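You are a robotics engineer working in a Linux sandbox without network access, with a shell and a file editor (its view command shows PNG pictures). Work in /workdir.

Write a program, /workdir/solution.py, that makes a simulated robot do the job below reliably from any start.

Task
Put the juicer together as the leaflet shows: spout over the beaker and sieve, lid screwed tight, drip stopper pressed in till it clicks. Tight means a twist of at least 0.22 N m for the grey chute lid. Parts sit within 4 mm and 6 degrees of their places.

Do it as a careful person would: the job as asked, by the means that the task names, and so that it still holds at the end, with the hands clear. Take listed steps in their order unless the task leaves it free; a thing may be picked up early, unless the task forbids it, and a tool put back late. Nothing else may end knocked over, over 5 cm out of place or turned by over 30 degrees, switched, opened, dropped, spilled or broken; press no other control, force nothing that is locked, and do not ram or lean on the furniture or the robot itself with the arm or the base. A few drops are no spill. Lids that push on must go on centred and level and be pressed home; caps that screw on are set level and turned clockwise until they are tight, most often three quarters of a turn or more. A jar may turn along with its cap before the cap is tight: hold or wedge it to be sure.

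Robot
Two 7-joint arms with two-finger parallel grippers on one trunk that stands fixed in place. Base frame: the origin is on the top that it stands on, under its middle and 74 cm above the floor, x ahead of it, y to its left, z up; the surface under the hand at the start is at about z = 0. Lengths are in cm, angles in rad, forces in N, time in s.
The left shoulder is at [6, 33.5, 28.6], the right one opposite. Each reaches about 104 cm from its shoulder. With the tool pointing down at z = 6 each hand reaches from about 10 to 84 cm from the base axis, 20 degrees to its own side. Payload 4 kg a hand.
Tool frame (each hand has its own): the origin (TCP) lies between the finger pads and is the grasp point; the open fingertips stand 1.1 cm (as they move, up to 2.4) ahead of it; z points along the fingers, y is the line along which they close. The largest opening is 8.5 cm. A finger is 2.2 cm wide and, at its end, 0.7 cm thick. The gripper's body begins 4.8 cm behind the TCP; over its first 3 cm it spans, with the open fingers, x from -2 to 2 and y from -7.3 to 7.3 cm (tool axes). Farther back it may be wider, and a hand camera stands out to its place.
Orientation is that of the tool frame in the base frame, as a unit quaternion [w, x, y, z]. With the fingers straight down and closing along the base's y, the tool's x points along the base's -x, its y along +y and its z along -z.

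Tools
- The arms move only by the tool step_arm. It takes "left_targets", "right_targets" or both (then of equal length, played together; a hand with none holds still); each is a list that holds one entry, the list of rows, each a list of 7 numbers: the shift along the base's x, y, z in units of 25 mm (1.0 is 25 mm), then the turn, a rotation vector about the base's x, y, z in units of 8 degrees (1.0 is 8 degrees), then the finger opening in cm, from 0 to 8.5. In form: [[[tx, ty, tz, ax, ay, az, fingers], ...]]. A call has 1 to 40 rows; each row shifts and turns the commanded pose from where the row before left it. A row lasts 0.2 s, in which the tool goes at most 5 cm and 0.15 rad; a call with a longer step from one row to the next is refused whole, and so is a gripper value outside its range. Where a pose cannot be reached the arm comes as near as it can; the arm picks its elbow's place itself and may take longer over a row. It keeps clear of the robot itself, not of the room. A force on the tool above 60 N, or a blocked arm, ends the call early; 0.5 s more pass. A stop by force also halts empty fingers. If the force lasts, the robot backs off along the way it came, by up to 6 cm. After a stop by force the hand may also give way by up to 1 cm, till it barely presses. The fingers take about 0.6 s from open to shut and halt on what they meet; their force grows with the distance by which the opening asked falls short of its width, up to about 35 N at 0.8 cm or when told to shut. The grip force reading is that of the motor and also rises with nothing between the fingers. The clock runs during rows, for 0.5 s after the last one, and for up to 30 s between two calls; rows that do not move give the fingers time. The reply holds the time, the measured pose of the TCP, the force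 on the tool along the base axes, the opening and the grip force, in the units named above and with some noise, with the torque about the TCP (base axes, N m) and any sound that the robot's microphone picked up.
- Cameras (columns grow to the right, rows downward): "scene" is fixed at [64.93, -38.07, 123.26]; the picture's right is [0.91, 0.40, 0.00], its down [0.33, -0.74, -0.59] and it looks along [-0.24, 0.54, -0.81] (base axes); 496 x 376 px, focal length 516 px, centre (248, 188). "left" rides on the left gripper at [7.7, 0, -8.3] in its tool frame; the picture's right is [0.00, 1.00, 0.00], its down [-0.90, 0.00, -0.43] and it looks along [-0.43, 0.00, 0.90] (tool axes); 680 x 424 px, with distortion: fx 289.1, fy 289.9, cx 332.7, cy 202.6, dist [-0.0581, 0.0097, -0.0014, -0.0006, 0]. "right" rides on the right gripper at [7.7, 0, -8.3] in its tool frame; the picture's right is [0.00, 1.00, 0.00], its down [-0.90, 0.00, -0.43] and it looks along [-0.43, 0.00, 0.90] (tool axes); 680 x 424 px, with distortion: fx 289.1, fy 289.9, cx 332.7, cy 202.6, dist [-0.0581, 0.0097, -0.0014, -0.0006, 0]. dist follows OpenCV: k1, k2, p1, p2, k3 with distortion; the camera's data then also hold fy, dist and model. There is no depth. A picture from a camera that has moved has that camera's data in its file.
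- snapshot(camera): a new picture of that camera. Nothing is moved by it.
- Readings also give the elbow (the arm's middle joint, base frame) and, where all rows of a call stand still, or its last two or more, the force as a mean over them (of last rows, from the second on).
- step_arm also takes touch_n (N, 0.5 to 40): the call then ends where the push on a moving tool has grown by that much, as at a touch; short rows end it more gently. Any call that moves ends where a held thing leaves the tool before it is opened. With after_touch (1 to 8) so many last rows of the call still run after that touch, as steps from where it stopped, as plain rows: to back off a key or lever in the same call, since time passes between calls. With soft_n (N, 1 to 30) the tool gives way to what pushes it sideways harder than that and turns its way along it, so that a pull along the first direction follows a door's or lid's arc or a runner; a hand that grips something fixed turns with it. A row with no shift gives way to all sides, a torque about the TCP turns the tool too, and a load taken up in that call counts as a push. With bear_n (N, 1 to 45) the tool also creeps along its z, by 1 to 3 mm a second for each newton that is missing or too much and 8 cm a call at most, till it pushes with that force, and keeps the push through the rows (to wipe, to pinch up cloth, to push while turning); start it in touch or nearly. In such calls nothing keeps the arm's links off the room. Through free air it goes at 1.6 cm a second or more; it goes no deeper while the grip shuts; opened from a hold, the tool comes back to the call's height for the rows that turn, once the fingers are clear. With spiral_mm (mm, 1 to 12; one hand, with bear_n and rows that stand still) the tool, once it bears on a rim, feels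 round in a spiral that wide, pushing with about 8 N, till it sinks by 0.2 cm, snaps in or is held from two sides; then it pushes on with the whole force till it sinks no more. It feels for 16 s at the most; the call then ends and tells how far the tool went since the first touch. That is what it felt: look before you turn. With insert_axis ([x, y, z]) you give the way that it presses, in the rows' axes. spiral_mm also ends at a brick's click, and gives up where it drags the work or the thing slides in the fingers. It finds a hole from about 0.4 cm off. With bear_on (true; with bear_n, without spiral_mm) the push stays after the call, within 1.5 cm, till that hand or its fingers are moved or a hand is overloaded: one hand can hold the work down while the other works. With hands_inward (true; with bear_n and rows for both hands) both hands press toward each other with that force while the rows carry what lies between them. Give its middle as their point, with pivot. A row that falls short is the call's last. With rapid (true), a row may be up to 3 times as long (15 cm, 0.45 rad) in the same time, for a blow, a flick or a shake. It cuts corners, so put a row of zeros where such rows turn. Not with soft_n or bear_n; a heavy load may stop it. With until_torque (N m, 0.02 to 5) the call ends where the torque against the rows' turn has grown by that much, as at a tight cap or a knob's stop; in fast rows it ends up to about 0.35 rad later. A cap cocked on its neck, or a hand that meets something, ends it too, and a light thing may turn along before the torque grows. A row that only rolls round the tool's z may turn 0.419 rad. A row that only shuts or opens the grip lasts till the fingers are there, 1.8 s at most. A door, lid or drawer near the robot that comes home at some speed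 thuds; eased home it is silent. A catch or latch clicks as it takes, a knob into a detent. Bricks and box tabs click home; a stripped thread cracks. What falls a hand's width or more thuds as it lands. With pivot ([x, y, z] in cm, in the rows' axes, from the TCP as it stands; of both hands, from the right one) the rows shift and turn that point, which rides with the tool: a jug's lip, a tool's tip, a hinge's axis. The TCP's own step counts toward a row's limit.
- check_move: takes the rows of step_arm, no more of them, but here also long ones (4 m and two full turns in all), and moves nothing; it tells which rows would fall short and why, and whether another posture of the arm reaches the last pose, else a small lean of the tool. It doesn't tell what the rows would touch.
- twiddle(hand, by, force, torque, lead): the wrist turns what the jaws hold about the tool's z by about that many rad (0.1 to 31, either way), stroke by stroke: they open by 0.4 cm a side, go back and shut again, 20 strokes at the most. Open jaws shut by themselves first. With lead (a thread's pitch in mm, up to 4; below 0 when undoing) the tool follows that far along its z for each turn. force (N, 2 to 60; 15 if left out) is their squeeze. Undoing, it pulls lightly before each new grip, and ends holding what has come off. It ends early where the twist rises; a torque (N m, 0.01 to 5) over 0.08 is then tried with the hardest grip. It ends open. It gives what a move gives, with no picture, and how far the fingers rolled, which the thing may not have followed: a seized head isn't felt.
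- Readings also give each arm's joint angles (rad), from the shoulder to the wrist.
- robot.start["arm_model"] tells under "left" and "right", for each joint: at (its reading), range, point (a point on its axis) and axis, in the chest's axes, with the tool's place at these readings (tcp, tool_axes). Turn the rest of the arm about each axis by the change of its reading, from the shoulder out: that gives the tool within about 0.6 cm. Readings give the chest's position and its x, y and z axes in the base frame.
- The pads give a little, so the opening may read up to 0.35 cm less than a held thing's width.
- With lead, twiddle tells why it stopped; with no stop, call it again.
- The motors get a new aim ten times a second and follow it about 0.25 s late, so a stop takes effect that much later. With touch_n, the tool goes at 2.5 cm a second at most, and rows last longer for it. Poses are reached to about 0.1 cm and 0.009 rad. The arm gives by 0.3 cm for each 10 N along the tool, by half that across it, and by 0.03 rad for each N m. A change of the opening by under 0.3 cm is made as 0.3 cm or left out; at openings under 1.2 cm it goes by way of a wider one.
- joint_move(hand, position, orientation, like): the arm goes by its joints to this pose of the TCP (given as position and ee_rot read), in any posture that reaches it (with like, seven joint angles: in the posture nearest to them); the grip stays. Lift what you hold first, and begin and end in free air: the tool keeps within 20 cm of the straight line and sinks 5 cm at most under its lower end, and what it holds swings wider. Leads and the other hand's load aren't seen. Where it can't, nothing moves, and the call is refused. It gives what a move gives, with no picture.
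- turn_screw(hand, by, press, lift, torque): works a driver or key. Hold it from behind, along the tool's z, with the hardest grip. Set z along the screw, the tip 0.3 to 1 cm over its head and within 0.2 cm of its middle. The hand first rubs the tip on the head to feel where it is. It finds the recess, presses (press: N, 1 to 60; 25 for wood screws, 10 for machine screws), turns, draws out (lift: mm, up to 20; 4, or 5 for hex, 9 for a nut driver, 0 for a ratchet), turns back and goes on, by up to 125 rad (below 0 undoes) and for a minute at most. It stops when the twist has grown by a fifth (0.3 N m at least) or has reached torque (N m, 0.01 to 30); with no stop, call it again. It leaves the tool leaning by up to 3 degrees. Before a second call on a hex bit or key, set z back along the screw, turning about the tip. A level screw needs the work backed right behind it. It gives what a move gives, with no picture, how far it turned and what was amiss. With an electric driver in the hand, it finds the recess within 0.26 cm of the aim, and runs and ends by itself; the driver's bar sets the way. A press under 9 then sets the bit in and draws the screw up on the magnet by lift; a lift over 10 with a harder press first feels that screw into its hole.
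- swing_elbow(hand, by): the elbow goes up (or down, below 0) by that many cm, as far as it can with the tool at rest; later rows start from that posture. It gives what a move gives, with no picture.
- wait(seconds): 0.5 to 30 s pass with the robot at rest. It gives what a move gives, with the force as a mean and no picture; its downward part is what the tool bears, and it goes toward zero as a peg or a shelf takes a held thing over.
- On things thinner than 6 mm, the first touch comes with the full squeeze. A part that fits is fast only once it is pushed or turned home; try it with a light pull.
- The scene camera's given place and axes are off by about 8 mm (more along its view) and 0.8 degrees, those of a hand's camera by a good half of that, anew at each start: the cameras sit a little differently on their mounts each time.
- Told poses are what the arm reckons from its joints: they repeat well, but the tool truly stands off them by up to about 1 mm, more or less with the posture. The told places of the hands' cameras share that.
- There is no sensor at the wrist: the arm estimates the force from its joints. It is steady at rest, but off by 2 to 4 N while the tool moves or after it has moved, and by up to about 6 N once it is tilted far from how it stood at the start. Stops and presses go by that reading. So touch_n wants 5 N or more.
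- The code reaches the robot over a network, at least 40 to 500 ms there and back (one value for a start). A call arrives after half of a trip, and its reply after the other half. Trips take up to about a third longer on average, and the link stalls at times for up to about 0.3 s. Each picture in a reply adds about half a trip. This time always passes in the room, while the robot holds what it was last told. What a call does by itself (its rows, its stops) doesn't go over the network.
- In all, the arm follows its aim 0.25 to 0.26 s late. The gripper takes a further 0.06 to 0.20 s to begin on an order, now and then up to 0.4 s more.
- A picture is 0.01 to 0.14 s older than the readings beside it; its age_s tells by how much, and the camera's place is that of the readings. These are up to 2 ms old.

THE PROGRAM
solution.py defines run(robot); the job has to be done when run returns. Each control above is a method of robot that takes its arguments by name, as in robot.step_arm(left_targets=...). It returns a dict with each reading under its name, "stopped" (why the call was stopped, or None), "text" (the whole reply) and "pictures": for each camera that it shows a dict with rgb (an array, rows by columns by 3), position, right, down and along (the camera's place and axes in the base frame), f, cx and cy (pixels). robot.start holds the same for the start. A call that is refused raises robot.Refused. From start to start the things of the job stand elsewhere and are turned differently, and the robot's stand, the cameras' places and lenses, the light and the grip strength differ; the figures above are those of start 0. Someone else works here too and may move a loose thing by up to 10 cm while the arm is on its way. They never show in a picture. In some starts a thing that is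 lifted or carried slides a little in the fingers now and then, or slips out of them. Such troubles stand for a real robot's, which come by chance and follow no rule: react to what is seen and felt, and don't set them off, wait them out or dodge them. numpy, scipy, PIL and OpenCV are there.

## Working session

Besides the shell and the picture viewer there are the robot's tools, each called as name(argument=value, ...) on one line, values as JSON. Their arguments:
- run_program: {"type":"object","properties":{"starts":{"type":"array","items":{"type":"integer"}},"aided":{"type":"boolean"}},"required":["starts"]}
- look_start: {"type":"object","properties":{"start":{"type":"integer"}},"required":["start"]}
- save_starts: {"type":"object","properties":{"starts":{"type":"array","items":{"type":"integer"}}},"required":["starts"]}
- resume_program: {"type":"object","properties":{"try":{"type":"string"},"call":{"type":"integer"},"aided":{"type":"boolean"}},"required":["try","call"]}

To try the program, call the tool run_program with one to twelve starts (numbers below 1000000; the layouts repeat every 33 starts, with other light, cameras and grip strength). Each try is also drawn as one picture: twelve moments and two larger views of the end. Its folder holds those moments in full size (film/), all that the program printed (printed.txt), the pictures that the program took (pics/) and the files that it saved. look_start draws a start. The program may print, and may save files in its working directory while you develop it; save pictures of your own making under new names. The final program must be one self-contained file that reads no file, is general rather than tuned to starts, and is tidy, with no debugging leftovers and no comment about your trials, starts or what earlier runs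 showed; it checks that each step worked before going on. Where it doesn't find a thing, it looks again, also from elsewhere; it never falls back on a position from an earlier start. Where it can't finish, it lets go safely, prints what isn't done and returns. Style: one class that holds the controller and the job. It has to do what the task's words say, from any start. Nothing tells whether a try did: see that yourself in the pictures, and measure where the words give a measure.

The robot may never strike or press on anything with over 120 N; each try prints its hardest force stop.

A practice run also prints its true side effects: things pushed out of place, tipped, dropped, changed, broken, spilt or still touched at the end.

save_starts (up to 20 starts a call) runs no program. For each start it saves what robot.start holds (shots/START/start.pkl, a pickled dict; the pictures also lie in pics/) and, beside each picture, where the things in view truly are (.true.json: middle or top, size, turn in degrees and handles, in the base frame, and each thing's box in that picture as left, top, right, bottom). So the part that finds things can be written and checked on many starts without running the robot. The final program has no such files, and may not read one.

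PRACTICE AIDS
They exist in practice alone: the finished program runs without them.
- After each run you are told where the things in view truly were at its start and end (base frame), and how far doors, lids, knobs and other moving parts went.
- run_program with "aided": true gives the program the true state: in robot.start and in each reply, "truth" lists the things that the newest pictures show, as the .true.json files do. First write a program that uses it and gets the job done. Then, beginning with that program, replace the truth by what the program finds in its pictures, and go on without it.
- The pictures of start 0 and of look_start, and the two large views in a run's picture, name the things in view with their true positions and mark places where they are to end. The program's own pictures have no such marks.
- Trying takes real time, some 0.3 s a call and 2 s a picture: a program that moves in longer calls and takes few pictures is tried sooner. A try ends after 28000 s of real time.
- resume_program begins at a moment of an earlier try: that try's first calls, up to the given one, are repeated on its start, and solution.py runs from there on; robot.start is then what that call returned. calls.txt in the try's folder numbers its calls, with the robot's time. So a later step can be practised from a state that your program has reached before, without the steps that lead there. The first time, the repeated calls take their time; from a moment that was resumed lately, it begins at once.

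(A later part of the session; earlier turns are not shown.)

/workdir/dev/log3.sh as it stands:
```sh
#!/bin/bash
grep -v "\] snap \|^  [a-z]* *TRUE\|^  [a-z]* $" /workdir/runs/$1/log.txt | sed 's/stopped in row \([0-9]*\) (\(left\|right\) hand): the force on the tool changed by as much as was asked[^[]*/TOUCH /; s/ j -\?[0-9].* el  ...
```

```bash
cd /workdir/dev && cat geom.py vis.py
```

```text
import itertools
import math
import re
from functools import partial
from types import SimpleNamespace as Record

import cv2
import numpy as np
from scipy.spatial.transform import Rotation

UP = np.array([0.0, 0.0, 1.0])


# ---------------------------------------------------------------- poses

def turn(vector):
    return Rotation.from_rotvec(vector).as_matrix()


def rotvec(matrix):
    return Rotation.from_matrix(matrix[:3, :3]).as_rotvec()


def pose(position, rotation=None):
    out = np.eye(4)
    out[:3, 3] = position
    if rotation is not None:
        out[:3, :3] = rotation
    return out


def upright(position, yaw=0.0):
    return pose(position, turn(UP * math.radians(yaw)))


def inverse(frame):
    return pose(-frame[:3, 3] @ frame[:3, :3], frame[:3, :3].T)


def apply(frame, points):
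    return np.asarray(points, float) @ frame[:3, :3].T + frame[:3, 3]


def nudged(frame, step):
    """The frame shifted by step[:3] and turned by step[3:], both in its own axes."""
    return frame @ pose(step[:3], turn(step[3:6]))


def shifted(frame, shift):
    return pose(frame[:3, 3] + shift, frame[:3, :3])


def unit(vectors):
    return vectors / (np.linalg.norm(vectors, axis=-1, keepdims=True) + 1e-12)


def yaw_of(frame):
    return math.degrees(math.atan2(frame[1, 0] - frame[0, 1], frame[0, 0] + frame[1, 1]))


def tilt_of(frame):
    return math.degrees(math.acos(min(1.0, max(-1.0, frame[2, 2]))))


def wrapped(angle):
    return (angle + 180.0) % 360.0 - 180.0


# ---------------------------------------------------------------- shapes

def make_shape(lathes=(), boxes=(), step=0.3):
    """A solid of turned profiles (x, y, closed loop of (r, z)) and boxes, with its edges sampled."""
    cones, edges = [], []
    for x, y, loop in lathes:
        loop = np.array(loop, float)
        sides = unit(np.roll(loop, -1, 0) - loop)
        for i, (r, z) in enumerate(loop):
            r1, z1 = loop[(i + 1) % len(loop)]
            if max(r, r1) > 0:
                cones.append((x, y, r, z, r1, z1 + 1e-3 * (z1 == z)))
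            if r > 0:
                count = max(20, int(2 * math.pi * r / step))
                angle = np.arange(count) * 2 * math.pi / count
                out = np.stack([np.cos(angle), np.sin(angle), 0 * angle], 1)
                normals = [dz * out - dr * UP for dr, dz in (sides[i - 1], sides[i])]
                edges.append(np.stack([out * r + (x, y, z), np.cross(UP, out), *normals], 1))
    axes = np.eye(3)
    for box in np.reshape(boxes, (-1, 3, 2)):
        for a, b, c in ((0, 1, 2), (1, 2, 0), (2, 0, 1)):
            count = max(2, int((box[a, 1] - box[a, 0]) / step * 1.5))
            run = np.linspace(*box[a], count + 2)[1:-1, None] * axes[a]
            for i, j in ((0, 0), (0, 1), (1, 0), (1, 1)):
                points = run + box[b, i] * axes[b] + box[c, j] * axes[c]
                edges.append(np.stack(np.broadcast_arrays(
                    points, axes[a], axes[b] * (2 * i - 1), axes[c] * (2 * j - 1)), 1))
    edges = np.concatenate(edges)
    low, high = edges[:, 0].min(0), edges[:, 0].max(0)
    return Record(cones=np.reshape(cones, (-1, 6)), boxes=np.reshape(boxes, (-1, 3, 2)), edges=edges,
                  middle=(low + high) / 2, reach=np.linalg.norm(high - low) / 2, top=high[2], step=step,
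                  is_round=not len(boxes))


def first_hit(shape, origins, rays):
    """How far along each ray the shape is met (inf where it is missed), in the shape's frame."""
    best = np.full(len(rays), np.inf)
    origins = np.broadcast_to(origins, rays.shape)
    near = np.linalg.norm(np.cross(shape.middle - origins, rays), axis=1) < shape.reach
    o, d = origins[near, None], rays[near, None]
    found = np.full(len(o), np.inf)
    with np.errstate(divide="ignore", invalid="ignore"):
        if len(shape.cones):
            x, y, r0, z0, r1, z1 = shape.cones.T
            slope = (r1 - r0) / (z1 - z0)
            ox, oy, radius, grow = o[..., 0] - x, o[..., 1] - y, r0 + slope * (o[..., 2] - z0), slope * d[..., 2]
            a = d[..., 0] ** 2 + d[..., 1] ** 2 - grow ** 2
            b = ox * d[..., 0] + oy * d[..., 1] - radius * grow
            root = np.sqrt(b * b - a * (ox * ox + oy * oy - radius * radius))
            for t in ((-b - root) / a, (-b + root) / a):
                along = (o[..., 2] + t * d[..., 2] - z0) / (z1 - z0)
                found = np.minimum(found, np.where((t > 0) & (along >= 0) & (along <= 1), t, np.inf).min(1))
        if len(shape.boxes):
            t = (shape.boxes - o[..., None]) / d[..., None]
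            enter, leave = t.min(3).max(2), t.max(3).min(2)
            found = np.minimum(found, np.where((enter < leave) & (leave > 0), np.maximum(enter, 0), np.inf).min(1))
    best[near] = found
    return best


def outline(shape, eye):
    """Points and tangents of the edges that an eye sees, and which of them are contours."""
    points, tangents, first, second = shape.edges.transpose(1, 0, 2)
    sees_first, sees_second = ((eye - points) * first).sum(1) > 0, ((eye - points) * second).sum(1) > 0
    contour = sees_first != sees_second
    keep = contour | (sees_first & ((first * second).sum(1) < 0.6))
    points, tangents, contour = [points[keep]], [tangents[keep]], [contour[keep]]
    for x, y, r0, z0, r1, z1 in shape.cones:
        count = int(math.hypot(r1 - r0, z1 - z0) / shape.step * 1.5)
        cosine = (r0 - (r1 - r0) / (z1 - z0) * (z0 - eye[2])) / (math.hypot(eye[0] - x, eye[1] - y) + 1e-9)
        if count and abs(cosine) < 0.95:
            for side in (-1, 1):
                angle = math.atan2(eye[1] - y, eye[0] - x) + side * math.acos(cosine)
                out = np.array([math.cos(angle), math.sin(angle), 0.0])
                start, run = out * r0 + (x, y, z0), out * (r1 - r0) + UP * (z1 - z0)
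                points.append(start + np.linspace(0, 1, count + 2)[1:-1, None] * run)
                tangents.append(np.tile(unit(run), (count, 1)))
                contour.append(np.ones(count, bool))
    points, tangents, contour = map(np.concatenate, (points, tangents, contour))
    rays = unit(eye - points)
    lifted = points + 0.06 * rays
    free = np.isinf(first_hit(shape, lifted, rays))
    return points[free], tangents[free], contour[free]


# ---------------------------------------------------------------- pictures

CHANCE = 0.25


def fingertip(opening):
    """How far the fingertips stand ahead of the TCP."""
    return 5.715 * math.sqrt(1 - (opening / 11.43 - 0.085) ** 2) - 3.25


def gripper_boxes(opening):
    """Fingers, links, body and camera as boxes in the tool frame."""
    inner, tip = opening / 2, fingertip(opening)
    finger = [(1.1, inner, inner + 0.75, tip - 0.7, tip),
              (1.1, inner, inner + 1.45, tip - 4.2, tip - 0.7),
              (1.9, inner, inner + 3.1, tip - 5.8, tip - 4.2),
              (1.9, 0.5, 5.0 + inner / 2, -7.0, tip - 5.8),
              (1.9, 0.5, 7.3, -10.0, -7.0)]
    boxes = [(-x, x, *sorted((side * y0, side * y1)), z0, z1) for x, y0, y1, z0, z1 in finger for side in (-1, 1)]
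    return boxes + [(-2.0, 2.0, -4.0, 4.0, -8.0, -4.8), (-6.0, 4.5, -4.5, 4.5, -26.0, -8.0)]


def make_view(picture, tool, opening):
    rgb = picture["rgb"].astype(np.float32)
    axes = Rotation.from_matrix(np.array([picture[k] for k in ("right", "down", "along")]).T).as_matrix()
    return Record(rgb=rgb, smooth=cv2.GaussianBlur(rgb, (0, 0), 0.7), told=pose(picture["position"], axes),
                  focal=np.array([picture["f"], picture.get("fy", picture["f"])]),
                  centre=np.array([picture["cx"], picture["cy"]]), dist=picture.get("dist", np.zeros(5)),
                  tool=tool, hand=make_shape(boxes=gripper_boxes(opening), step=9.0), edges=None)


def project(view, points):
    """Pixels of points given in the camera's frame."""
    depth = np.maximum(points[..., 2], 0.5)
    x, y = points[..., 0] / depth, points[..., 1] / depth
    k1, k2, p1, p2, k3 = view.dist
    r2 = np.minimum(x * x + y * y, 4.0)
    radial = 1 + r2 * (k1 + r2 * (k2 + r2 * k3))
    return np.stack([x * radial + 2 * p1 * x * y + p2 * (r2 + 2 * x * x),
                     y * radial + p1 * (r2 + 2 * y * y) + 2 * p2 * x * y], -1) * view.focal + view.centre


def within(view, pixels, margin=5):
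    return ((pixels > margin) & (pixels < np.array(view.rgb.shape[1::-1]) - margin)).all(-1)


def sample(image, pixels, mode=cv2.INTER_LINEAR):
    pixels = pixels.astype(np.float32)
    return cv2.remap(image, pixels[..., 0], pixels[..., 1], mode, borderMode=cv2.BORDER_REPLICATE)


def unhidden(points, eye, blockers):
    """Which points an eye sees past the blockers, each a (shape, frame)."""
    free = np.ones(len(points), bool)
    for shape, frame in blockers:
        back = inverse(frame)
        origin = apply(back, eye)
        rays = apply(back, points) - origin
        length = np.linalg.norm(rays, axis=1)
        free &= first_hit(shape, origin, rays / length[:, None]) > length - 0.15
    return free


def seen_outline(view, camera, shape, frame, blockers):
    """The shape's visible edge points (own frame), their pixels and their normals in the picture."""
    points, tangents, contour = outline(shape, apply(inverse(frame), camera[:3, 3]))
    local = inverse(camera) @ frame
    pixels = project(view, apply(local, points))
    keep = within(view, pixels) & unhidden(apply(frame, points), camera[:3, 3], [(view.hand, view.tool)] + blockers)
    along = unit(project(view, apply(local, points + 0.01 * tangents)) - pixels)
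    return points[keep], pixels[keep], along[keep, ::-1] * (1, -1), contour[keep]


def edge_offsets(view, pixels, normals, width, count=5):
    """The strongest edges along each normal: their offsets in pixels and strengths from 0 to 1."""
    steps = np.arange(-width - 1.5, width + 1.6, 0.5)
    line = pixels[:, None] + steps[:, None] * normals[:, None]
    along = normals[:, None, ::-1] * (1, -1)
    colour = sum(sample(view.smooth, line + k * along, cv2.INTER_CUBIC) for k in (-1.3, 0, 1.3)) / 3
    colour = np.sqrt(np.maximum(colour, 0) + 12) * 22
    slope = np.linalg.norm(colour[:, 2:] - colour[:, :-2], axis=2)
    before, here, after = slope[:, :-2], slope[:, 1:-1], slope[:, 2:]
    strength = np.where((here > before) & (here >= after), here ** 2 / (here ** 2 + 36), 0)
    offset = steps[2:-2] + 0.25 * np.clip((before - after) / (before - 2 * here + after - 1e-6), -1, 1)
    order = np.argsort(-strength, 1)[:, :count]
    return np.take_along_axis(offset, order, 1), np.take_along_axis(strength, order, 1)


def fit(scene, sigma, spreads=(4, 2.5, 1.5, 1.0, 0.7), start=None):
    """Fits unknowns with the given prior spread so that modelled edges lie on pictured ones.

    scene(x) lists (view, camera, shape, frame, blockers). Returns x and each entry's share of matched contour.
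    """
    sigma = np.asarray(sigma, float)
    x = np.zeros(len(sigma)) if start is None else np.array(start, float)
    shares = np.zeros(len(scene(x)))
    for spread in spreads:
        trials = [scene(x + 1e-4 * step) for step in np.eye(len(x))]
        rows = []
        for i, (view, camera, shape, frame, blockers) in enumerate(scene(x)):
            points, pixels, normals, contour = seen_outline(view, camera, shape, frame, blockers)
            if len(points) < 12:
                continue
            moved = [project(view, apply(inverse(t[i][1]) @ t[i][3], points)) for t in trials]
            slopes = ((np.array(moved) - pixels) * normals).sum(2).T / 1e-4
            weights = np.where(contour, 1.0, 0.6) * min(1.0, 60 / len(points))
            rows.append((slopes, *edge_offsets(view, pixels, normals, 2 + 2.5 * spread), weights,
                         np.full(len(points), i), contour))
        if not rows:
            break
        slopes, offsets, strengths, weights, owner, contour = map(np.concatenate, zip(*rows))
        step = np.zeros(len(x))
        for _ in range(8):
            votes = strengths * np.exp(-0.5 * ((offsets - (slopes @ step)[:, None]) / spread) ** 2)
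            votes *= (weights / (votes.sum(1) + 0.3) / max(spread, 0.7) ** 2)[:, None]
            normal = slopes.T @ (slopes * votes.sum(1)[:, None]) + np.diag(sigma ** -2)
            step = np.linalg.solve(normal, slopes.T @ (votes * offsets).sum(1) - x / sigma ** 2)
        x += step
        matched = (strengths * np.exp(-0.5 * ((offsets - (slopes @ step)[:, None]) / 0.9) ** 2)).max(1)
        shares = np.bincount(owner, matched * contour, len(shares)) / (np.bincount(owner, contour, len(shares)) + 1e-9)
    return x, shares
```

```bash
cd /workdir/dev && cat search.py parts.py tools.py; ls ../runs | tail -12
```

```text
def tones(rgb):
    """Colours as logarithms: red over green, blue over green, and brightness."""
    logs = np.log(np.maximum(rgb, 0) + 12.0)
    return np.stack([logs[..., 0] - logs[..., 1], logs[..., 2] - logs[..., 1], logs.mean(-1)], -1)


def likeness(seen, colour):
    """From 0 to 1, how like the colour the white-balanced tones are."""
    spread = 0.07 + 0.25 * math.hypot(*colour[:2]) + 0.02 * colour[2] ** 2
    return np.exp(-0.5 * (((seen - colour) / (spread, spread, 0.55)) ** 2).sum(-1))


def surface(shape, eye):
    """Up to 40 points spread over the side of the shape that an eye sees."""
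    ahead = unit(shape.middle - eye)
    side = unit(np.cross(ahead, (0.3, 0.5, 0.1)))
    grid = np.mgrid[-1:1:15j, -1:1:15j].reshape(2, -1).T * shape.reach * 0.8
    rays = unit(shape.middle + grid @ (side, np.cross(ahead, side)) - eye)
    hits = first_hit(shape, eye, rays)
    met = np.isfinite(hits)
    return thinned(eye + rays[met] * hits[met, None], 40)


def thinned(items, count):
    return items[np.linspace(0, len(items) - 1, min(len(items), count)).astype(int)]


def edge_map(view):
    """For eight directions, how clearly each pixel lies on an edge across that direction."""
    if view.edges is None:
        colour = np.sqrt(np.maximum(view.smooth, 0) + 12) * 22
        across, down = (cv2.Sobel(colour, -1, *order, scale=0.125) for order in ((1, 0), (0, 1)))
        slopes = np.array([np.linalg.norm(across * math.cos(a) + down * math.sin(a), axis=2)
                           for a in np.arange(8) * math.pi / 8])
        clear = np.maximum(slopes - np.roll(slopes, 4, 0), 0) ** 2
        view.edges = np.array([cv2.GaussianBlur(cv2.dilate(x, None), (0, 0), 0.7) for x in clear / (clear + 25)])
        view.edges[:, blind(view)] = CHANCE
    return view.edges


def blind(view):
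    """The pixels that show nothing of the room: the gripper and the picture's border."""
    height, width = view.rgb.shape[:2]
    pixels = np.mgrid[0:height:4, 0:width:4][::-1].transpose(1, 2, 0) + 1.5
    lens = np.array([(view.focal[0], 0, view.centre[0]), (0, view.focal[1], view.centre[1]), (0, 0, 1)])
    flat = cv2.undistortPoints(pixels.reshape(-1, 1, 2), lens, np.array(view.dist, float))[:, 0]
    local = inverse(view.tool) @ view.told
    hits = first_hit(view.hand, local[:3, 3], unit(np.c_[flat, np.ones(len(flat))]) @ local[:3, :3].T)
    mask = cv2.resize(np.uint8(np.isfinite(hits)).reshape(pixels.shape[:2]), (width, height)) > 0
    mask[[0, -1]] = mask[:, [0, -1]] = True
    return mask


def pixels_of(view, local, points):
    """Row and column of each point in each of the poses, which are given in the camera's frame."""
    pixels = project(view, np.float32(points @ local[:, :3, :3].transpose(0, 2, 1) + local[:, None, :3, 3]))
    return tuple(np.clip(np.round(pixels[..., ::-1]), 0, np.array(view.rgb.shape[:2]) - 1).astype(int).transpose(2, 0, 1))


def match(view, camera, shape, frames):
    """How well the outline lies on pictured edges in each of these poses, which must be much alike."""
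    local = inverse(camera) @ frames
    middle = local[len(local) // 2]
    points, tangents, contour = (thinned(items, 130) for items in outline(shape, inverse(middle)[:3, 3]))
    weights = np.where(contour, 1.0, 0.5)
    along = project(view, apply(middle, points + 0.01 * tangents)) - project(view, apply(middle, points))
    layer = (np.round(np.arctan2(along[:, 1], along[:, 0]) * 8 / math.pi).astype(int) + 4) % 8
    return edge_map(view)[(layer, *pixels_of(view, local, points))] @ weights / weights.sum()


def overlap(one, other):
    """Whether one (shape, frame) stands over the other."""
    for (shape, frame), (below, place) in ((one, other), (other, one)):
        back = inverse(place)
        points = apply(back, apply(frame, thinned(shape.edges[:, 0], 80)) + 40 * UP)
        if np.isfinite(first_hit(below, points, np.tile(-back[:3, 2], (len(points), 1)))).mean() > 0.25:
            return True
    return False


def standing_poses(shape):
    return [upright((0, 0, 0), yaw) for yaw in range(0, 1 if shape.is_round else 360, 24)]


def cocked_poses(shape):
    """The shape upright, and tilted about its middle to all sides."""
    tilts = [np.zeros(3)] + [apply(upright((0, 0, 0), yaw), (tilt, 0, 0))
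                             for tilt, step in ((0.22, 60), (0.45, 36)) for yaw in range(0, 360, step)]
    return [pose(shape.middle, turn(tilt)) @ pose(-shape.middle) for tilt in tilts]


def resting_poses(shape):
    """The ways in which the shape can stand or lie on a level top at height 0, its middle over the origin."""
    points, poses = shape.edges[:, 0] - shape.middle, []
    for around in (0,) if shape.is_round else (0, 90):
        turns = [turn((0, a, 0)) @ turn(UP * math.radians(around)) for a in np.radians(np.arange(360))]
        heights = np.array([-(points @ rotation[2]).min() for rotation in turns])
        for a in range(1, 180) if around else range(181):
            if heights[a] <= heights[np.arange(a - 6, a + 7)].min():
                resting = pose(UP * heights[a] - turns[a] @ shape.middle, turns[a])
                yaws = (0,) if shape.is_round and a in (0, 180) else range(0, 360, 20)
                poses += [upright((0, 0, 0), yaw) @ resting for yaw in yaws]
    return poses


def candidates(views, shape, colour, poses, centres, step, count=6):
    """The likeliest places of a shape in any of the poses, within 3 cm of the centres.

    views: (view, camera, white-balanced tones) each.
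    """
    side = np.arange(-round(3 / step), round(3 / step) + 1) * step
    offsets = np.array([(x, y, 0) for x in side for y in side])
    paints = [np.where(blind(view), 0.0, likeness(seen, colour)) for view, _, seen in views]
    found = []
    for centre in centres:
        watching = [(view, camera, paint) for (view, camera, _), paint in zip(views, paints)
                    if within(view, project(view, apply(inverse(camera), centre)), -15)]
        for frame in poses if watching else ():
            frames = np.tile(shifted(frame, centre), (len(offsets), 1, 1))
            frames[:, :3, 3] += offsets
            shares = []
            for view, camera, paint in watching:
                points = surface(shape, apply(inverse(shifted(frame, centre)), camera[:3, 3]))
                shares.append(paint[pixels_of(view, inverse(camera) @ frames, points)].sum(1) / max(1, len(points)))
            if np.max(shares) < 0.15:
                break
            scores = sum((match(view, camera, shape, frames) - CHANCE) * np.sqrt(share)
                         for (view, camera, _), share in zip(watching, shares)) / math.sqrt(len(watching))
            found.append((scores.max(), frames[scores.argmax()]))
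    best = []
    for _, frame in sorted(found, key=lambda entry: -entry[0]):
        near = [np.linalg.norm(apply(frame, shape.middle) - apply(other, shape.middle)) < 1.5 for other in best]
        alike = [np.linalg.norm(rotvec(inverse(other) @ frame)) < 0.6 for other in best]
        if len(best) < count and sum(near) < 3 and not np.logical_and(near, alike).any():
            best.append(frame)
    return best


# ---------------------------------------------------------------- the juicer

def ring(inner, outer, low, high):
    return [(inner, low), (outer, low), (outer, high), (inner, high)]


def turned(*loops, step=0.3):
    return make_shape([(0, 0, loop) for loop in loops], step=step)


TUMBLER = turned([(0, 0), (2.58, 0), (2.9, 8.4), (2.69, 8.4), (2.42, 0.4), (0, 0.4)])

# Each shape has its origin in the middle of its foot; the spout and the beaker's ring lie toward -y.
SHAPES = {
    "base": make_shape(
        [(0, 0, [(0, 0), (6, 0), (6, 1.5), (5.65, 9.4), (5.5, 9.8), (5.1, 10), (0.5, 10), (0.5, 14.47),
                 (0.38, 14.6), (0, 14.6)]),
         (0, -10, ring(2.74, 3.14, 0.5, 1.02)), (0, 10, ring(2.74, 3.14, 0.5, 1.02))],
        [(-3.6, 3.6, 3.12, 3.6, 10, 10.62), (-3.6, 3.6, -3.6, -3.12, 10, 10.62),
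         (3.12, 3.6, -3.6, 3.6, 10, 10.62), (-3.6, -3.12, -3.6, 3.6, 10, 10.62)]),
    "beaker": TUMBLER,
    "cup": TUMBLER,
    "sieve": turned([(0, 0), (2.05, 0), (2.35, 1.75), (2.95, 1.75), (2.95, 2.9), (2.65, 2.9), (2.65, 2.08),
                     (2.12, 2.08), (1.85, 0.1), (0, 0.1)]),
    "bowl": make_shape(
        [(0, 0, [(0.555, 0.8), (5.4, 0.8), (5.4, 6), (5.13, 6), (4.99, 5.84), (5, 1.17), (1.1, 1.17), (1.1, 2.2),
                 (0.555, 2.2)]),
         (0, -8.6, ring(0.42, 0.845, 2.4, 3.34))],
        [(-0.97, 0.97, -9.65, -5.2, 1.3, 2.36), (-1.68, 1.68, 5.1, 8.0, 1.3, 3.33),
         (-1.68, 1.68, 8.6, 9.05, 1.3, 3.33), (1.22, 1.68, 8.0, 8.6, 1.3, 3.33), (-1.68, -1.22, 8.0, 8.6, 1.3, 3.33),
         (1.4, 1.68, 9.05, 10, 1.3, 2.9), (-1.68, -1.4, 9.05, 10, 1.3, 2.9)]),
    "gate": make_shape(boxes=[(-1.285, 1.285, -0.57, 0.57, 2.05, 3.55), (-1.13, 1.13, -0.21, 0.21, 0, 2.05)],
                       step=0.2),
    "stopper": turned([(0, 0), (0.38, 0), (0.38, 0.9), (0.85, 0.9), (0.85, 2.15), (0.78, 2.33), (0.6, 2.4), (0, 2.4)],
                      step=0.15),
    "seal": turned([(1.17, 0), (1.8, 0), (1.8, 1.28), (1.26, 1.28), (1.15, 1.15)], step=0.2),
    "wiper": turned(ring(4.42, 4.88, 4.8, 6), ring(4.42, 4.88, 0, 0.5)),
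    "basket": turned([(1.9, 0), (3.25, 0), (4.05, 5), (4.23, 5), (4.24, 7), (3.82, 7), (3.82, 5), (3.03, 0.4),
                      (1.9, 0.3)]),
    "auger": turned([(0, 0), (1.98, 0), (1.98, 0.5), (2.34, 1), (2.34, 1.8), (1.8, 3.2), (1.2, 3.78), (0.8, 3.78),
                     (0.8, 5.66), (0.68, 5.8), (0, 5.8)], step=0.2),
    "lid": turned([(5.55, 0), (5.85, 0), (5.85, 3.6), (2.3, 3.6), (2.3, 8), (1.88, 8), (1.88, 3.3), (5.55, 3.3)]),
    "hopper": turned([(2.45, 0), (2.7, 0), (2.7, 1.5), (4.3, 3.1), (4.3, 4.2), (4.05, 4.2), (4.05, 3.3), (2.42, 1.52),
                      (1.87, 1.5), (1.87, 1.25), (2.45, 1.25)]),
    "pusher": turned([(0, 0), (1.72, 0), (1.72, 4.6), (2.25, 4.6), (2.25, 5), (1.4, 5), (1.4, 8.45), (1.3, 8.7),
                      (1.05, 8.8), (0, 8.8)], step=0.25),
}


def part(host, seat, entry, width, tip, wall=0.0, spins=24, leans=(0,), push=0.4, play=0.25, shown=0.45, spare=None,
         stands=True):
    """A step of the leaflet.

    host, seat: what the part goes on, and where; entry: how far above the seat it first meets the host;
    width, tip: the gripped width and the fingertips' height on the part; wall: the radius of a pinched wall;
    spins: in how many turns about its axis it is the same; leans: the tool's usual leans, in degrees;
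    push: how far below the seat it is aimed; play: how far above the seat it may be let go;
    shown: the share of its outline that must show on the seat; spare: width and tip of a crosswise grip, for when
    it lies; stands: whether it stays upright without a holder.
    """
    return Record(**locals())


LEAFLET = {
    "cup": part("base", (0, 10, 0.58), 0.5, 5.8, 6.9, leans=(0, 10, -10, 20, -20), spare=(5.6, 4.6)),
    "beaker": part("base", (0, -10, 0.58), 0.5, 5.8, 6.9, leans=(0, 10, -10, 20, -20), spare=(5.6, 4.6)),
    "sieve": part("beaker", (0, 0, 6.65), 1.75, 5.9, 1.6, leans=(0, 10, -10, 20, -20)),
    "bowl": part("base", (0, 0, 10), 4.6, 0.52, 3.9, wall=5.14, spins=1),
    "gate": part("bowl", (0, 8.3, 1.6), 1.75, 1.2, 2.2, spins=2, leans=(0, 10, -10), push=0.0, spare=(2.57, 1.9),
                 stands=False),
    "stopper": part("bowl", (0, -8.6, 2.47), 0.9, 1.7, 1.1, push=0.0, play=0.12, shown=0.68, spare=(1.7, 0.75),
                    stands=False),
    "seal": part("bowl", (0, 0, 1.17), 1.0, 3.6, 0.28, leans=(4, -4), play=0.65),
    "wiper": part("bowl", (0, 0, 1.17), 4.85, 0.6, 5.0, wall=4.58),
    "basket": part("bowl", (0, 0, 1.17), 6.0, 0.59, 6.1, wall=3.955),
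    "auger": part("bowl", (0, 0, 2.45), 2.2, 1.6, 4.1, play=0.8, spare=(4.68, 0.5)),
    "lid": part("bowl", (0, 0, 5.2), 2.0, 4.6, 5.9, play=0.65),
    "hopper": part("lid", (0, 0, 6.75), 1.25, 0.4, 3.3, wall=4.1, play=0.6),
    "pusher": part("hopper", (0, 0, -3.1), 4.6, 2.8, 6.9, play=0.8, spare=(2.8, 5.9)),
}

# Tones, as against the middle tone of the room.
COLOURS = {
    "base": (0.08, -0.07, 0.0), "beaker": (0.72, -0.85, -0.8), "cup": (0.04, 0.08, -1.65), "sieve": (0.05, 0.01, 0.0),
    "bowl": (0.0, 0.04, -0.14), "gate": (0.18, -0.8, -0.2), "stopper": (0.55, -0.6, -0.2), "seal": (0.82, -0.06, -0.4),
    "wiper": (-0.38, -0.45, -0.45), "basket": (0.06, 0.01, -0.8), "auger": (0.39, -0.33, -0.62),
    "lid": (0.01, 0.03, 0.0), "hopper": (0.09, -0.09, 0.18), "pusher": (0.06, 0.01, -1.0),
}

# Glossy walls mirror the board, so that only this much of their outline shows.
CLARITY = {"cup": 0.7, "beaker": 0.9}
import pickle, glob, sys
for f in ('geom','vis'): exec(open(f'/workdir/dev/{f}.py').read())
def qpose(p,q): return pose(p,Rotation.from_quat([q[1],q[2],q[3],q[0]]).as_matrix())
def loadv(f,h='left'):
    p=pickle.load(open(f,'rb')); v=make_view(p,qpose(p[h+'_position'],p[h+'_ee_rot']),p[h+'_opening']); v.name=f.split('/')[-1][:-4]; v.raw=p; return v
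def tile(v,camera,items,size=480,blockers=[],label=''):
    U=[];C=[]
    for sh,F in items:
        P,uv,n,con=seen_outline(v,camera,sh,F,blockers); U.append(uv); C.append(con)
    uv=np.concatenate(U); con=np.concatenate(C)
    if len(uv)<3: return cv2.resize(np.uint8(v.rgb[:,:,::-1]),(size,size))
    m=(uv.min(0)+uv.max(0))/2; k=size/((uv.max(0)-uv.min(0)).max()*1.1+6)
    M=np.array([[k,0,size/2-k*m[0]],[0,k,size/2-k*m[1]]])
    im=cv2.warpAffine(np.uint8(v.rgb[:,:,::-1]),M,(size,size),flags=cv2.INTER_CUBIC)
    for q,cc in zip(uv@M[:,:2].T+M[:,2],con): cv2.circle(im,tuple(int(round(a*16)) for a in q),13,(255,0,255) if cc else (255,200,0),-1,cv2.LINE_AA,4)
    cv2.putText(im,'%s %s %.1fpx/cm'%(getattr(v,'name',''),label,abs(k)*289/np.linalg.norm(camera[:3,3]-apply(items[0][1],items[0][0].middle))),(3,12),0,.45,(0,255,255)); return im
def sheet(t,cols,out='/workdir/pics/a.png'):
    t=list(t)
    while len(t)%cols: t.append(t[0]*0)
    cv2.imwrite(out,np.vstack([np.hstack(t[i:i+cols]) for i in range(0,len(t),cols)]))
np.set_printoptions(precision=3,suppress=True,linewidth=170)
a_=math.radians(25.5)
LENS=pose((7.644,-.061,-8.3),np.array([[0,1,0],[-math.cos(a_),0,-math.sin(a_)],[-math.sin(a_),0,math.cos(a_)]]).T)
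def loadv(f,h='left',g=8.5):
    p=pickle.load(open(f,'rb')); v=make_view(p,None,p.get('opening',g)); v.tool=p['tool'] if 'tool' in p else v.told@inverse(LENS); v.name=f.split('/')[-1][:-4]; v.raw=p; return v
exec(open('/workdir/dev/parts.py').read())
def loadv(f,g=8.5):
    p=pickle.load(open(f,'rb'))
    if p['rgb'].ndim<3: p['rgb']=cv2.imdecode(p['rgb'],1)
    v=make_view(p,None,p.get('opening',g)); v.tool=p['tool'] if 'tool' in p else v.told@inverse(LENS); v.name=f.split('/')[-1][:-4]; v.raw=p
    v.state=p.get('state'); v.cam=nudged(v.told,v.state['mount']) if v.state else v.told
    return v
def crop(v,point,size=480,half=3.0,cam=None):
    cam=v.cam if cam is None else cam
    l=apply(inverse(cam),point); m=project(v,l); k=size/(2*half*289/l[2])
    M=np.array([[k,0,size/2-k*m[0]],[0,k,size/2-k*m[1]]])
    im=cv2.warpAffine(np.uint8(v.rgb[:,:,::-1]),M,(size,size),flags=cv2.INTER_CUBIC)
    cv2.putText(im,v.name,(3,12),0,.45,(0,255,255)); return im,M
def over(v,im,M,shape,F,blockers=[],cam=None,col=None):
    P,uv,n,con=seen_outline(v,v.cam if cam is None else cam,shape,F,blockers)
    for q,cc in zip(uv@M[:,:2].T+M[:,2],con): cv2.circle(im,tuple(int(round(a*16)) for a in q),13,col or ((255,0,255) if cc else (255,200,0)),-1,cv2.LINE_AA,4)
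    return im
025_start126
026_start131
026_start132
026_start133
026_start134
027_start131
028_start131
029_start131
030_start131
031_start131
032_start131
033_start131
```

```bash
cd /workdir/dev && ./log3.sh 032_start131 220 | tail -42; echo ------; ./log3.sh 033_start131 200 | sed -n 14,60p; ls ../runs/032_start131 ../runs/033_start131
```

```text
CASE Dev.args=((0,0.45),2.9)
seal plan w 3.6 pen 0.00 take 0.03 [41.15 33.47  3.53] tilt 4 yaw -165 put 30.32 [23.67 34.97 14.66] tilt 4 yaw 165
  [1] 286s l  [41.83, 33.7, 14.53] yaw -164.9 tilt 3.8 F [0.8, -1.1, 1.2] g 5.21 0.0  
   fit seal moved [-0.01  0.04 -0.02] [41.06 33.49  0.88] tilt 0 yaw -165 [0.87]
  [3] 288s l  [41.27, 33.47, 5.56] yaw -165.1 tilt 4.2 F [0.4, -1.0, -0.1] g 5.21 0.1  
   fit seal moved [-0.   -0.   -0.04] [41.06 33.48  0.86] tilt 0 yaw -165 [0.87 0.85]
  [5] 291s l {'touch_n': 8} [41.14, 33.57, 3.5] yaw -165.1 tilt 4.1 F [0.3, -1.4, 1.6] g 5.21 0.1  
  [6] 292s l  [41.15, 33.52, 3.54] yaw -165.1 tilt 4.1 F [1.3, -3.0, 2.6] g 3.28 2.4  
   grip seal [-0.1   0.06  0.05] [ 0.  -0.1 -0. ]  above -11.25 true [0. 0. 0.] tilt 0 err [-0.03 -0.09 -0.13]
  [8] 294s l  [41.1, 33.52, 6.48] yaw -165.1 tilt 4.1 F [0.5, -0.7, -0.5] g 3.28 2.1  
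  [9] 297s l  [23.78, 35.04, 19.14] yaw 165.3 tilt 3.8 F [0.4, -1.3, 0.1] g 3.28 2.5  
   grip seal [-0.05 -0.01 -0.01] [-0.  -0.8  0. ]  above 4.35 true [ 0.05 -0.02 -0.  ] tilt 0 err [-0.17 -0.05 -0.12]
  [11] 300s l  [23.9, 35.47, 17.67] yaw 165.1 tilt 3.2 F [-0.1, -2.0, 1.1] g 3.28 2.7  
  [12] 301s l  [23.89, 35.48, 17.68] yaw 165.1 tilt 3.2 F [-0.3, -2.1, 1.3] g 4.37 0.0  
  [13] 303s l  [23.87, 35.46, 24.68] yaw 165.1 tilt 3.1 F [0.1, -0.3, 1.4] g 4.37 0.0  
LET GO TRUE@14 [23.7, 35.4, 13.5] yaw 60.0 tilt 18 z [12.2, 14.7] TRUE@14 [23.6, 35.1, 13.9] yaw 91.0 tilt 0 z [10.9, 16.9]
  [15] 306s l  [25.82, 30.27, 30.88] yaw 115.1 tilt 0.1 F [-0.2, -1.8, 0.8] g 8.53 0.1  
  [17] 311s l  [28.29, 37.24, 30.87] yaw -155.3 tilt 0.1 F [-0.5, -2.7, 2.6] g 8.53 0.0  
  [19] 315s l  [21.36, 39.7, 30.89] yaw -65.3 tilt 0.1 F [0.6, -1.5, 0.1] g 8.53 0.0  
   guesses seal 2s 0.02 [25.9 29.2  1.6] t0 | 0.01 [21.9 41.1  2.9] t89 | 0.01 [21.9 41.2  1.6] t0 | 0.01 [22.1 41.4  1.4] t180 TRUE@20 [23.7, 35.4, 13.5] yaw 60.0 tilt 18 z [12.2, 14.7]
   guesses seal 1s 0.75 [23.8 35.3 13.4] t21 | 0.75 [23.8 35.3 13.4] t16 TRUE@20 [23.7, 35.4, 13.5] yaw 60.0 tilt 18 z [12.2, 14.7]
seal plan w 3.6 pen 0.00 take 20.91 [23.66 35.03 14.66] tilt 4 yaw -150 put 30.32 [23.67 34.97 14.66] tilt 4 yaw 165
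   RESULT seal True [0. 0. 0.] tilt 0 yaw -150 TRUE@20 [23.7, 35.4, 13.5] yaw 60.0 tilt 18 z [12.2, 14.7]
  [21] 325s l  [23.69, 34.97, 21.73] yaw 165.3 tilt 4.0 F [1.0, -1.8, 1.5] g 2.31 0.1  
  [22] 329s l {'touch_n': 6} [23.87, 34.89, 16.37] yaw 165.4 tilt 3.9 F [0.8, -1.4, 1.4] g 2.31 0.1  TOUCH 
  [23] 331s l {'bear_n': 15} [23.85, 34.96, 15.94] yaw 165.4 tilt 3.9 F [-1.2, -4.8, 10.9] g 2.6 16.6  
  [24] 333s l {'bear_n': 45} [23.87, 34.93, 15.89] yaw 165.3 tilt 3.7 F [-6.4, -5.0, 44.5] g 2.6 15.9  
  [25] 334s l  [23.72, 35.0, 17.65] yaw 165.3 tilt 3.6 F [0.8, -1.2, 0.9] g 2.25 0.1  stopped in row 2 (left hand): the held thing left the tool
  [26] 336s l  [23.84, 34.96, 22.96] yaw 165.3 tilt 3.7 F [-0.8, -1.2, 0.7] g 2.25 0.1  
   fit seal moved [ 0.33  0.27 -0.28] [23.91 35.27 11.8 ] tilt 1 yaw -150 [0.49]
   fit seal moved [ 0.3   0.29 -0.57] [23.89 35.28 11.5 ] tilt 3 yaw -150 [0.52]
   RESULT seal True [ 0.33  0.27 -0.28] tilt 1 yaw -150 TRUE@27 [23.7, 35.4, 13.4] yaw 61.0 tilt 22 z [12.0, 14.7]
>>> seal: in place
  [28] 338s l  [23.83, 34.96, 22.91] yaw 165.3 tilt 3.8 F [-0.8, -1.3, 0.6] g 3.04 0.2  
  [29] 339s l  [23.84, 34.9, 30.9] yaw 165.3 tilt 3.7 F [0.1, -2.0, 1.4] g 3.04 0.0  
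>>> The juicer is put together.
FINAL TRUE@29 [23.7, 35.4, 13.4] yaw 61.0 tilt 22 z [12.0, 14.7] TRUE@29 [23.6, 35.1, 13.9] yaw 90.0 tilt 0 z [10.9, 16.9]
END 
------
  [12] 302s l  [23.71, 35.19, 17.44] yaw 164.6 tilt 11.9 F [0.5, -1.9, 2.1] g 4.33 0.0  
  [13] 303s l  [23.71, 35.2, 24.5] yaw 164.6 tilt 11.8 F [2.3, -0.7, 0.9] g 4.33 0.1  
LET GO TRUE@14 [23.5, 34.6, 13.4] yaw 59.0 tilt 23 z [11.9, 14.8] TRUE@14 [23.6, 35.1, 13.9] yaw 91.0 tilt 0 z [10.9, 16.9]
  [15] 307s l  [25.8, 30.24, 30.8] yaw 114.9 tilt 0.0 F [-0.6, -0.3, -0.1] g 8.48 0.0  
  [17] 311s l  [28.28, 37.16, 30.93] yaw -155.0 tilt 0.4 F [1.4, -1.9, 1.2] g 8.48 0.1  
  [19] 315s l  [21.43, 39.69, 30.88] yaw -65.1 tilt 0.2 F [1.3, -1.0, 0.8] g 8.48 0.0  
   guesses seal 2s 0.04 [26.9 28.7  1.9] t90 | 0.03 [26.8 28.8  1.5] t0 | 0.03 [24.7 29.4  2.6] t90 | 0.02 [25.9 28.8  1. ] t178 TRUE@20 [23.5, 34.6, 13.4] yaw 59.0 tilt 23 z [11.9, 14.8]
   guesses seal 1s 0.83 [23.6 34.6 13.3] t24 | 0.61 [23.6 34.6 13.2] t13 TRUE@20 [23.5, 34.6, 13.4] yaw 59.0 tilt 23 z [11.9, 14.8]
seal plan w 3.6 pen 0.00 take 20.91 [23.66 35.03 14.66] tilt 4 yaw -150 put 30.32 [23.67 34.97 14.66] tilt 4 yaw 165
   RESULT seal True [0. 0. 0.] tilt 0 yaw -150 TRUE@20 [23.5, 34.6, 13.4] yaw 59.0 tilt 23 z [11.9, 14.8]
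  [21] 325s l  [23.77, 34.92, 21.72] yaw 165.1 tilt 4.1 F [0.7, -2.5, 1.0] g 2.29 0.1  
  [22] 329s l {'touch_n': 6} [23.9, 35.0, 16.11] yaw 165.1 tilt 3.8 F [2.4, 0.4, 2.3] g 2.31 1.2  TOUCH 
  [23] 331s l {'bear_n': 15} [23.89, 34.99, 16.05] yaw 165.1 tilt 3.8 F [1.0, -0.7, 14.6] g 2.31 2.4  
  [24] 333s l {'bear_n': 45} [23.91, 34.97, 15.97] yaw 165.2 tilt 3.9 F [-4.1, 0.7, 46.2] g 2.52 11.6  
  [25] 334s l  [23.6, 34.95, 17.78] yaw 165.3 tilt 3.9 F [0.5, -1.9, 0.0] g 2.25 0.1  stopped in row 2 (left hand): the held thing left the tool
  [26] 335s l  [23.92, 34.95, 22.94] yaw 165.3 tilt 3.9 F [0.4, -1.3, 0.9] g 2.25 0.1  
   fit seal moved [ 0.03 -0.5   0.42] [23.62 34.49 12.5 ] tilt 1 yaw -150 [0.53]
   fit seal moved [ 0.08 -0.46  0.7 ] [23.66 34.53 12.78] tilt 7 yaw -150 [0.58]
   RESULT seal False [ 0.03 -0.5   0.42] tilt 1 yaw -150 TRUE@27 [23.5, 34.6, 13.3] yaw 58.0 tilt 21 z [11.9, 14.8]
>>> seal: it does not sit right
  [28] 337s l  [23.93, 34.95, 22.94] yaw 165.3 tilt 4.0 F [0.3, -1.0, 0.4] g 3.04 0.2  
  [29] 339s l  [23.89, 35.0, 31.0] yaw 165.3 tilt 3.9 F [-0.4, -1.3, 1.5] g 3.04 0.0  
  [30] 342s l  [25.79, 30.25, 30.79] yaw 114.7 tilt 0.1 F [-0.3, -0.5, 0.7] g 8.53 0.1  
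  [32] 347s l  [28.33, 37.2, 30.97] yaw -154.9 tilt 0.2 F [0.3, -1.0, 1.0] g 8.53 0.0  
  [34] 351s l  [21.4, 39.7, 30.8] yaw -65.5 tilt 0.1 F [0.6, -0.7, 0.7] g 8.53 0.0  
   guesses seal 2s 0.03 [26.8 28.6  1.7] t89 | 0.02 [26.7 28.6  1.3] t0 | 0.02 [25.8 28.4  1.3] t91 | 0.02 [26.5 28.4  1.5] t179 TRUE@35 [23.5, 34.6, 13.3] yaw 58.0 tilt 21 z [11.9, 14.8]
   guesses seal 1s 0.81 [23.6 34.5 13.3] t21 | 0.63 [23.6 34.5 13.2] t17 TRUE@35 [23.5, 34.6, 13.3] yaw 58.0 tilt 21 z [11.9, 14.8]
seal plan w 3.6 pen 0.00 take 20.91 [23.66 35.03 14.66] tilt 4 yaw -150 put 30.32 [23.67 34.97 14.66] tilt 4 yaw 165
   RESULT seal True [0. 0. 0.] tilt 0 yaw -150 TRUE@35 [23.5, 34.6, 13.3] yaw 58.0 tilt 21 z [11.9, 14.8]
  [36] 360s l  [23.76, 34.95, 21.8] yaw 165.4 tilt 3.9 F [2.0, -0.6, 1.4] g 2.29 0.0  
  [37] 365s l {'touch_n': 6} [23.84, 35.0, 16.11] yaw 165.5 tilt 3.8 F [1.2, -0.7, 2.0] g 2.31 0.8  TOUCH 
  [38] 366s l {'bear_n': 15} [23.82, 34.98, 16.05] yaw 165.6 tilt 4.0 F [-0.2, 0.7, 14.0] g 2.35 2.9  
  [39] 368s l {'bear_n': 45} [23.81, 34.95, 15.96] yaw 165.6 tilt 4.0 F [-4.6, 0.9, 45.0] g 2.56 13.0  
  [40] 370s l  [23.62, 34.99, 18.55] yaw 165.6 tilt 3.8 F [-0.1, -2.6, 1.2] g 2.25 0.1  stopped in row 3 (left hand): the held thing left the tool
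  [41] 371s l  [23.78, 34.97, 22.99] yaw 165.7 tilt 3.8 F [0.4, -2.2, 0.8] g 2.25 0.1  
   fit seal moved [-0.15 -0.41  0.24] [23.44 34.58 12.31] tilt 0 yaw -150 [0.54]
   fit seal moved [-0.11 -0.24  0.4 ] [23.47 34.75 12.47] tilt 19 yaw -150 [0.89]
   RESULT seal False [-0.11 -0.24  0.4 ] tilt 19 yaw -150 TRUE@42 [23.5, 34.6, 13.3] yaw 58.0 tilt 21 z [11.9, 14.8]
>>> seal: it does not sit right
  [43] 373s l  [23.8, 34.95, 22.99] yaw 165.7 tilt 3.9 F [0.5, -1.3, 1.6] g 3.04 0.1  
  [44] 375s l  [23.75, 34.88, 30.99] yaw 165.7 tilt 3.8 F [1.8, -1.8, 0.7] g 3.04 0.1  
  [45] 378s l  [25.84, 30.38, 30.77] yaw 114.7 tilt 0.4 F [-0.5, -2.2, 1.7] g 8.53 0.0  
  [47] 382s l  [28.22, 37.13, 30.93] yaw -155.0 tilt 0.3 F [0.4, -2.3, 1.2] g 8.53 0.2  
  [49] 387s l  [21.46, 39.73, 30.88] yaw -65.1 tilt 0.0 F [0.2, -2.2, 2.0] g 8.53 0.0  
   guesses seal 2s 0.03 [26.9 28.7  2. ] t89 | 0.03 [25.9 28.4  1.3] t0 | 0.03 [26.9 28.7  1.9] t91 | 0.02 [26.6 28.4  1.2] t180 TRUE@50 [23.5, 34.6, 13.3] yaw 58.0 tilt 21 z [11.9, 14.8]
   guesses seal 1s 0.82 [23.6 34.5 13.3] t21 | 0.63 [23.5 34.5 13.2] t16 TRUE@50 [23.5, 34.6, 13.3] yaw 58.0 tilt 21 z [11.9, 14.8]
seal plan w 3.6 pen 0.00 take 20.91 [23.66 35.03 14.66] tilt 4 yaw -150 put 30.32 [23.67 34.97 14.66] tilt 4 yaw 165
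../runs/032_start131:
calls.txt
film
film.png
log.txt
pics
printed.txt
solution.py
v002.pkl
v004.pkl
v007.pkl
v010.pkl
v014.pkl
v016.pkl
v018.pkl
v020.pkl
v027.pkl

../runs/033_start131:
calls.txt
film
film.png
log.txt
pics
printed.txt
solution.py
v002.pkl
v004.pkl
v007.pkl
v010.pkl
v014.pkl
v016.pkl
v018.pkl
v020.pkl
v027.pkl
v031.pkl
v033.pkl
v035.pkl
v042.pkl
v046.pkl
v048.pkl
v050.pkl
v057.pkl
v061.pkl
v063.pkl
v065.pkl
v072.pkl
v076.pkl
v078.pkl
v080.pkl
v087.pkl
v091.pkl
v093.pkl
v095.pkl
v102.pkl
v106.pkl
v108.pkl
v110.pkl
v117.pkl
```

```bash
cd /workdir/dev && ./log3.sh 026_start131 215 | awk '/^seal plan/{c++} c>=1' | sed -n 8,52p
```

```text
  [136] 291s l  [41.13, 33.55, 6.82] yaw -164.9 tilt 4.0 F [-0.1, -1.6, -0.2] g 3.28 2.5  
  [137] 294s l  [23.61, 35.0, 19.41] yaw -164.9 tilt 4.1 F [0.8, -0.2, 1.9] g 3.28 2.5  
  [138] 296s l {'touch_n': 7} [23.73, 34.96, 17.26] yaw -164.5 tilt 3.8 F [0.4, -2.5, 1.3] g 3.19 0.0  stopped in row 7 (left hand): the held thing left the tool
>>> seal: it slipped out of the fingers
  [139] 298s l  [23.72, 34.95, 17.26] yaw -164.5 tilt 3.7 F [0.6, -2.1, 1.2] g 3.99 0.2  
  [140] 299s l  [23.72, 34.99, 25.3] yaw -164.5 tilt 3.5 F [-0.7, -1.3, 1.7] g 3.99 0.1  
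  [141] 303s l  [21.41, 39.65, 30.85] yaw -65.4 tilt 0.5 F [2.4, -0.7, 0.8] g 8.48 0.1  
  [143] 308s l  [28.31, 37.2, 30.79] yaw -155.0 tilt 0.2 F [0.1, -2.5, 1.5] g 8.48 0.0  
  [145] 312s l  [25.81, 30.28, 30.96] yaw 114.7 tilt 0.1 F [1.2, -1.6, 0.5] g 8.48 0.0  
   guesses seal 2s 0.03 [27. 29.  3.] t89 | 0.03 [25.9 28.6  1.5] t0 | 0.02 [25.9 29.8  2.2] t86 | 0.02 [25.9 28.7  1.2] t178 TRUE@146 [23.7, 34.8, 13.3] yaw 87.0 tilt 21 z [11.8, 14.8]
   guesses seal 1s 0.80 [23.8 34.8 13.3] t22 | 0.59 [23.8 34.7 13.1] t9 TRUE@146 [23.7, 34.8, 13.3] yaw 87.0 tilt 21 z [11.8, 14.8]
  [147] check_move every row is in reach
seal plan w 3.6 pen 0.06 take 2.90 [24.06 34.43 15.5 ] tilt 3 yaw 121 put 0.08 [40.77 33.15  3.78] tilt 20 yaw -135
  [148] 321s l  [24.52, 34.3, 26.47] yaw 120.8 tilt 2.8 F [0.4, -1.1, 0.9] g 5.17 0.0  
   fit seal moved [ 0.01  0.05 -0.1 ] [23.64 35.   12.61] tilt 21 yaw 121 [0.87]
  [150] 323s l  [24.03, 34.4, 17.69] yaw 120.4 tilt 1.8 F [-0.5, -1.3, 1.3] g 5.17 0.1  
   fit seal moved [-0.07  0.05  0.07] [23.58 35.04 12.67] tilt 25 yaw 120 [0.8  0.84]
  [152] 326s l {'touch_n': 8} [24.12, 34.39, 15.47] yaw 121.0 tilt 4.8 F [-0.3, -2.1, 0.8] g 5.17 0.1  
  [153] 328s l  [24.08, 34.39, 15.45] yaw 121.0 tilt 4.8 F [-0.3, -2.2, 1.1] g 3.59 16.5  
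  [154] 329s l  [24.07, 34.44, 18.5] yaw 121.0 tilt 4.8 F [0.0, -1.3, -1.3] g 3.59 16.8  
  [155] 334s l  [40.83, 33.14, 6.78] yaw -134.7 tilt 20.1 F [1.1, -1.1, 0.6] g 3.59 16.7  
   grip seal [-0.03  0.02 -0.06] [-0.  -0.4 -0. ]  above -8.12 true [-0.35 -0.03 -0.15] tilt 0 err [ 0.   -0.01 -0.09] MOVED
  [157] 336s l {'touch_n': 6} [40.82, 33.29, 6.58] yaw -134.7 tilt 20.1 F [-0.4, -1.7, -2.5] g 3.59 16.9  TOUCH 
  [158] 337s l  [40.83, 33.12, 6.61] yaw -134.7 tilt 20.1 F [1.7, -2.3, 1.3] g 4.41 0.0  
  [159] 339s l  [40.78, 33.06, 13.66] yaw -134.7 tilt 20.1 F [1.0, -3.2, 0.3] g 4.41 0.1  
seal plan w 3.6 pen 0.00 take 0.00 [41.15 33.47  3.85] tilt 4 yaw -165 put 11.77 [23.66 35.01 14.98] tilt 4 yaw -165
  [160] 342s l  [41.91, 33.76, 14.74] yaw -165.1 tilt 3.8 F [0.0, -3.6, 1.0] g 5.21 0.0  
   fit seal moved [0.13 0.42 0.01] [41.2  33.87  0.91] tilt 0 yaw -165 [0.48]
  [162] 344s l  [41.33, 33.9, 5.64] yaw -165.1 tilt 4.1 F [-0.6, -1.5, 1.1] g 5.21 0.0  
   fit seal moved [-0.03  0.01  0.04] [41.17 33.88  0.95] tilt 0 yaw -165 [0.45 0.31]
>>> seal: it is no longer where it was
  [164] 346s l  [41.37, 33.91, 5.64] yaw -165.1 tilt 4.0 F [-0.2, -2.0, 1.6] g 6.01 0.1  
  [165] 348s l  [41.38, 33.88, 13.67] yaw -165.1 tilt 4.1 F [0.5, -1.3, 0.4] g 6.01 0.0  
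  [166] 351s l  [39.39, 38.77, 19.64] yaw -69.5 tilt 0.2 F [-0.3, -1.1, 1.8] g 8.53 0.2  
  [168] 356s l  [46.1, 35.8, 19.67] yaw -159.1 tilt 0.2 F [0.9, -1.0, 1.9] g 8.53 0.0  
  [170] 360s l  [43.01, 28.9, 19.67] yaw 110.8 tilt 0.1 F [-0.6, -0.8, 1.5] g 8.53 0.0  
   guesses seal 1s 0.44 [41.3 33.9  2.1] t0 | 0.40 [41.4 33.9  2.3] t93 | 0.32 [41.3 33.9  2.2] t178 | 0.19 [41.7 32.1  2.3] t90 TRUE@171 [41.4, 33.9, 3.5] yaw -168.0 tilt 16 z [2.2, 4.8]
  [172] 365s l  [35.94, 61.1, 32.88] yaw 134.8 tilt 10.2 F [-0.8, -1.0, 1.4] g 8.53 0.1  
  [174] 370s l  [35.97, 31.03, 32.86] yaw 135.0 tilt 9.9 F [0.3, -2.0, 1.5] g 8.53 0.0  
  [176] 374s l  [35.89, 1.0, 32.89] yaw 135.0 tilt 10.3 F [1.4, -1.7, 0.8] g 8.53 0.0  
   guesses seal 1s 0.54 [41.5 34.2  1.9] t0 | 0.52 [41.6 34.   2.7] t90 | 0.48 [41.3 33.9  3.3] t93 | 0.38 [41.5 34.2  1.9] t179 TRUE@177 [41.4, 33.9, 3.5] yaw -168.0 tilt 16 z [2.2, 4.8]
seal plan w 3.6 pen 0.00 take 0.00 [41.55 34.24  4.13] tilt 4 yaw -165 put 11.77 [23.66 35.01 14.98] tilt 4 yaw -165
  [178] 380s l  [42.31, 34.47, 15.1] yaw -164.9 tilt 4.4 F [0.7, -2.6, 1.6] g 5.21 0.0  
   fit seal moved [-0.21 -0.35 -0.06] [41.25 33.87  1.17] tilt 0 yaw -165 [0.52]
  [180] 382s l  [41.49, 33.85, 5.87] yaw -165.1 tilt 4.0 F [0.4, -1.6, 1.0] g 5.21 0.0  
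```

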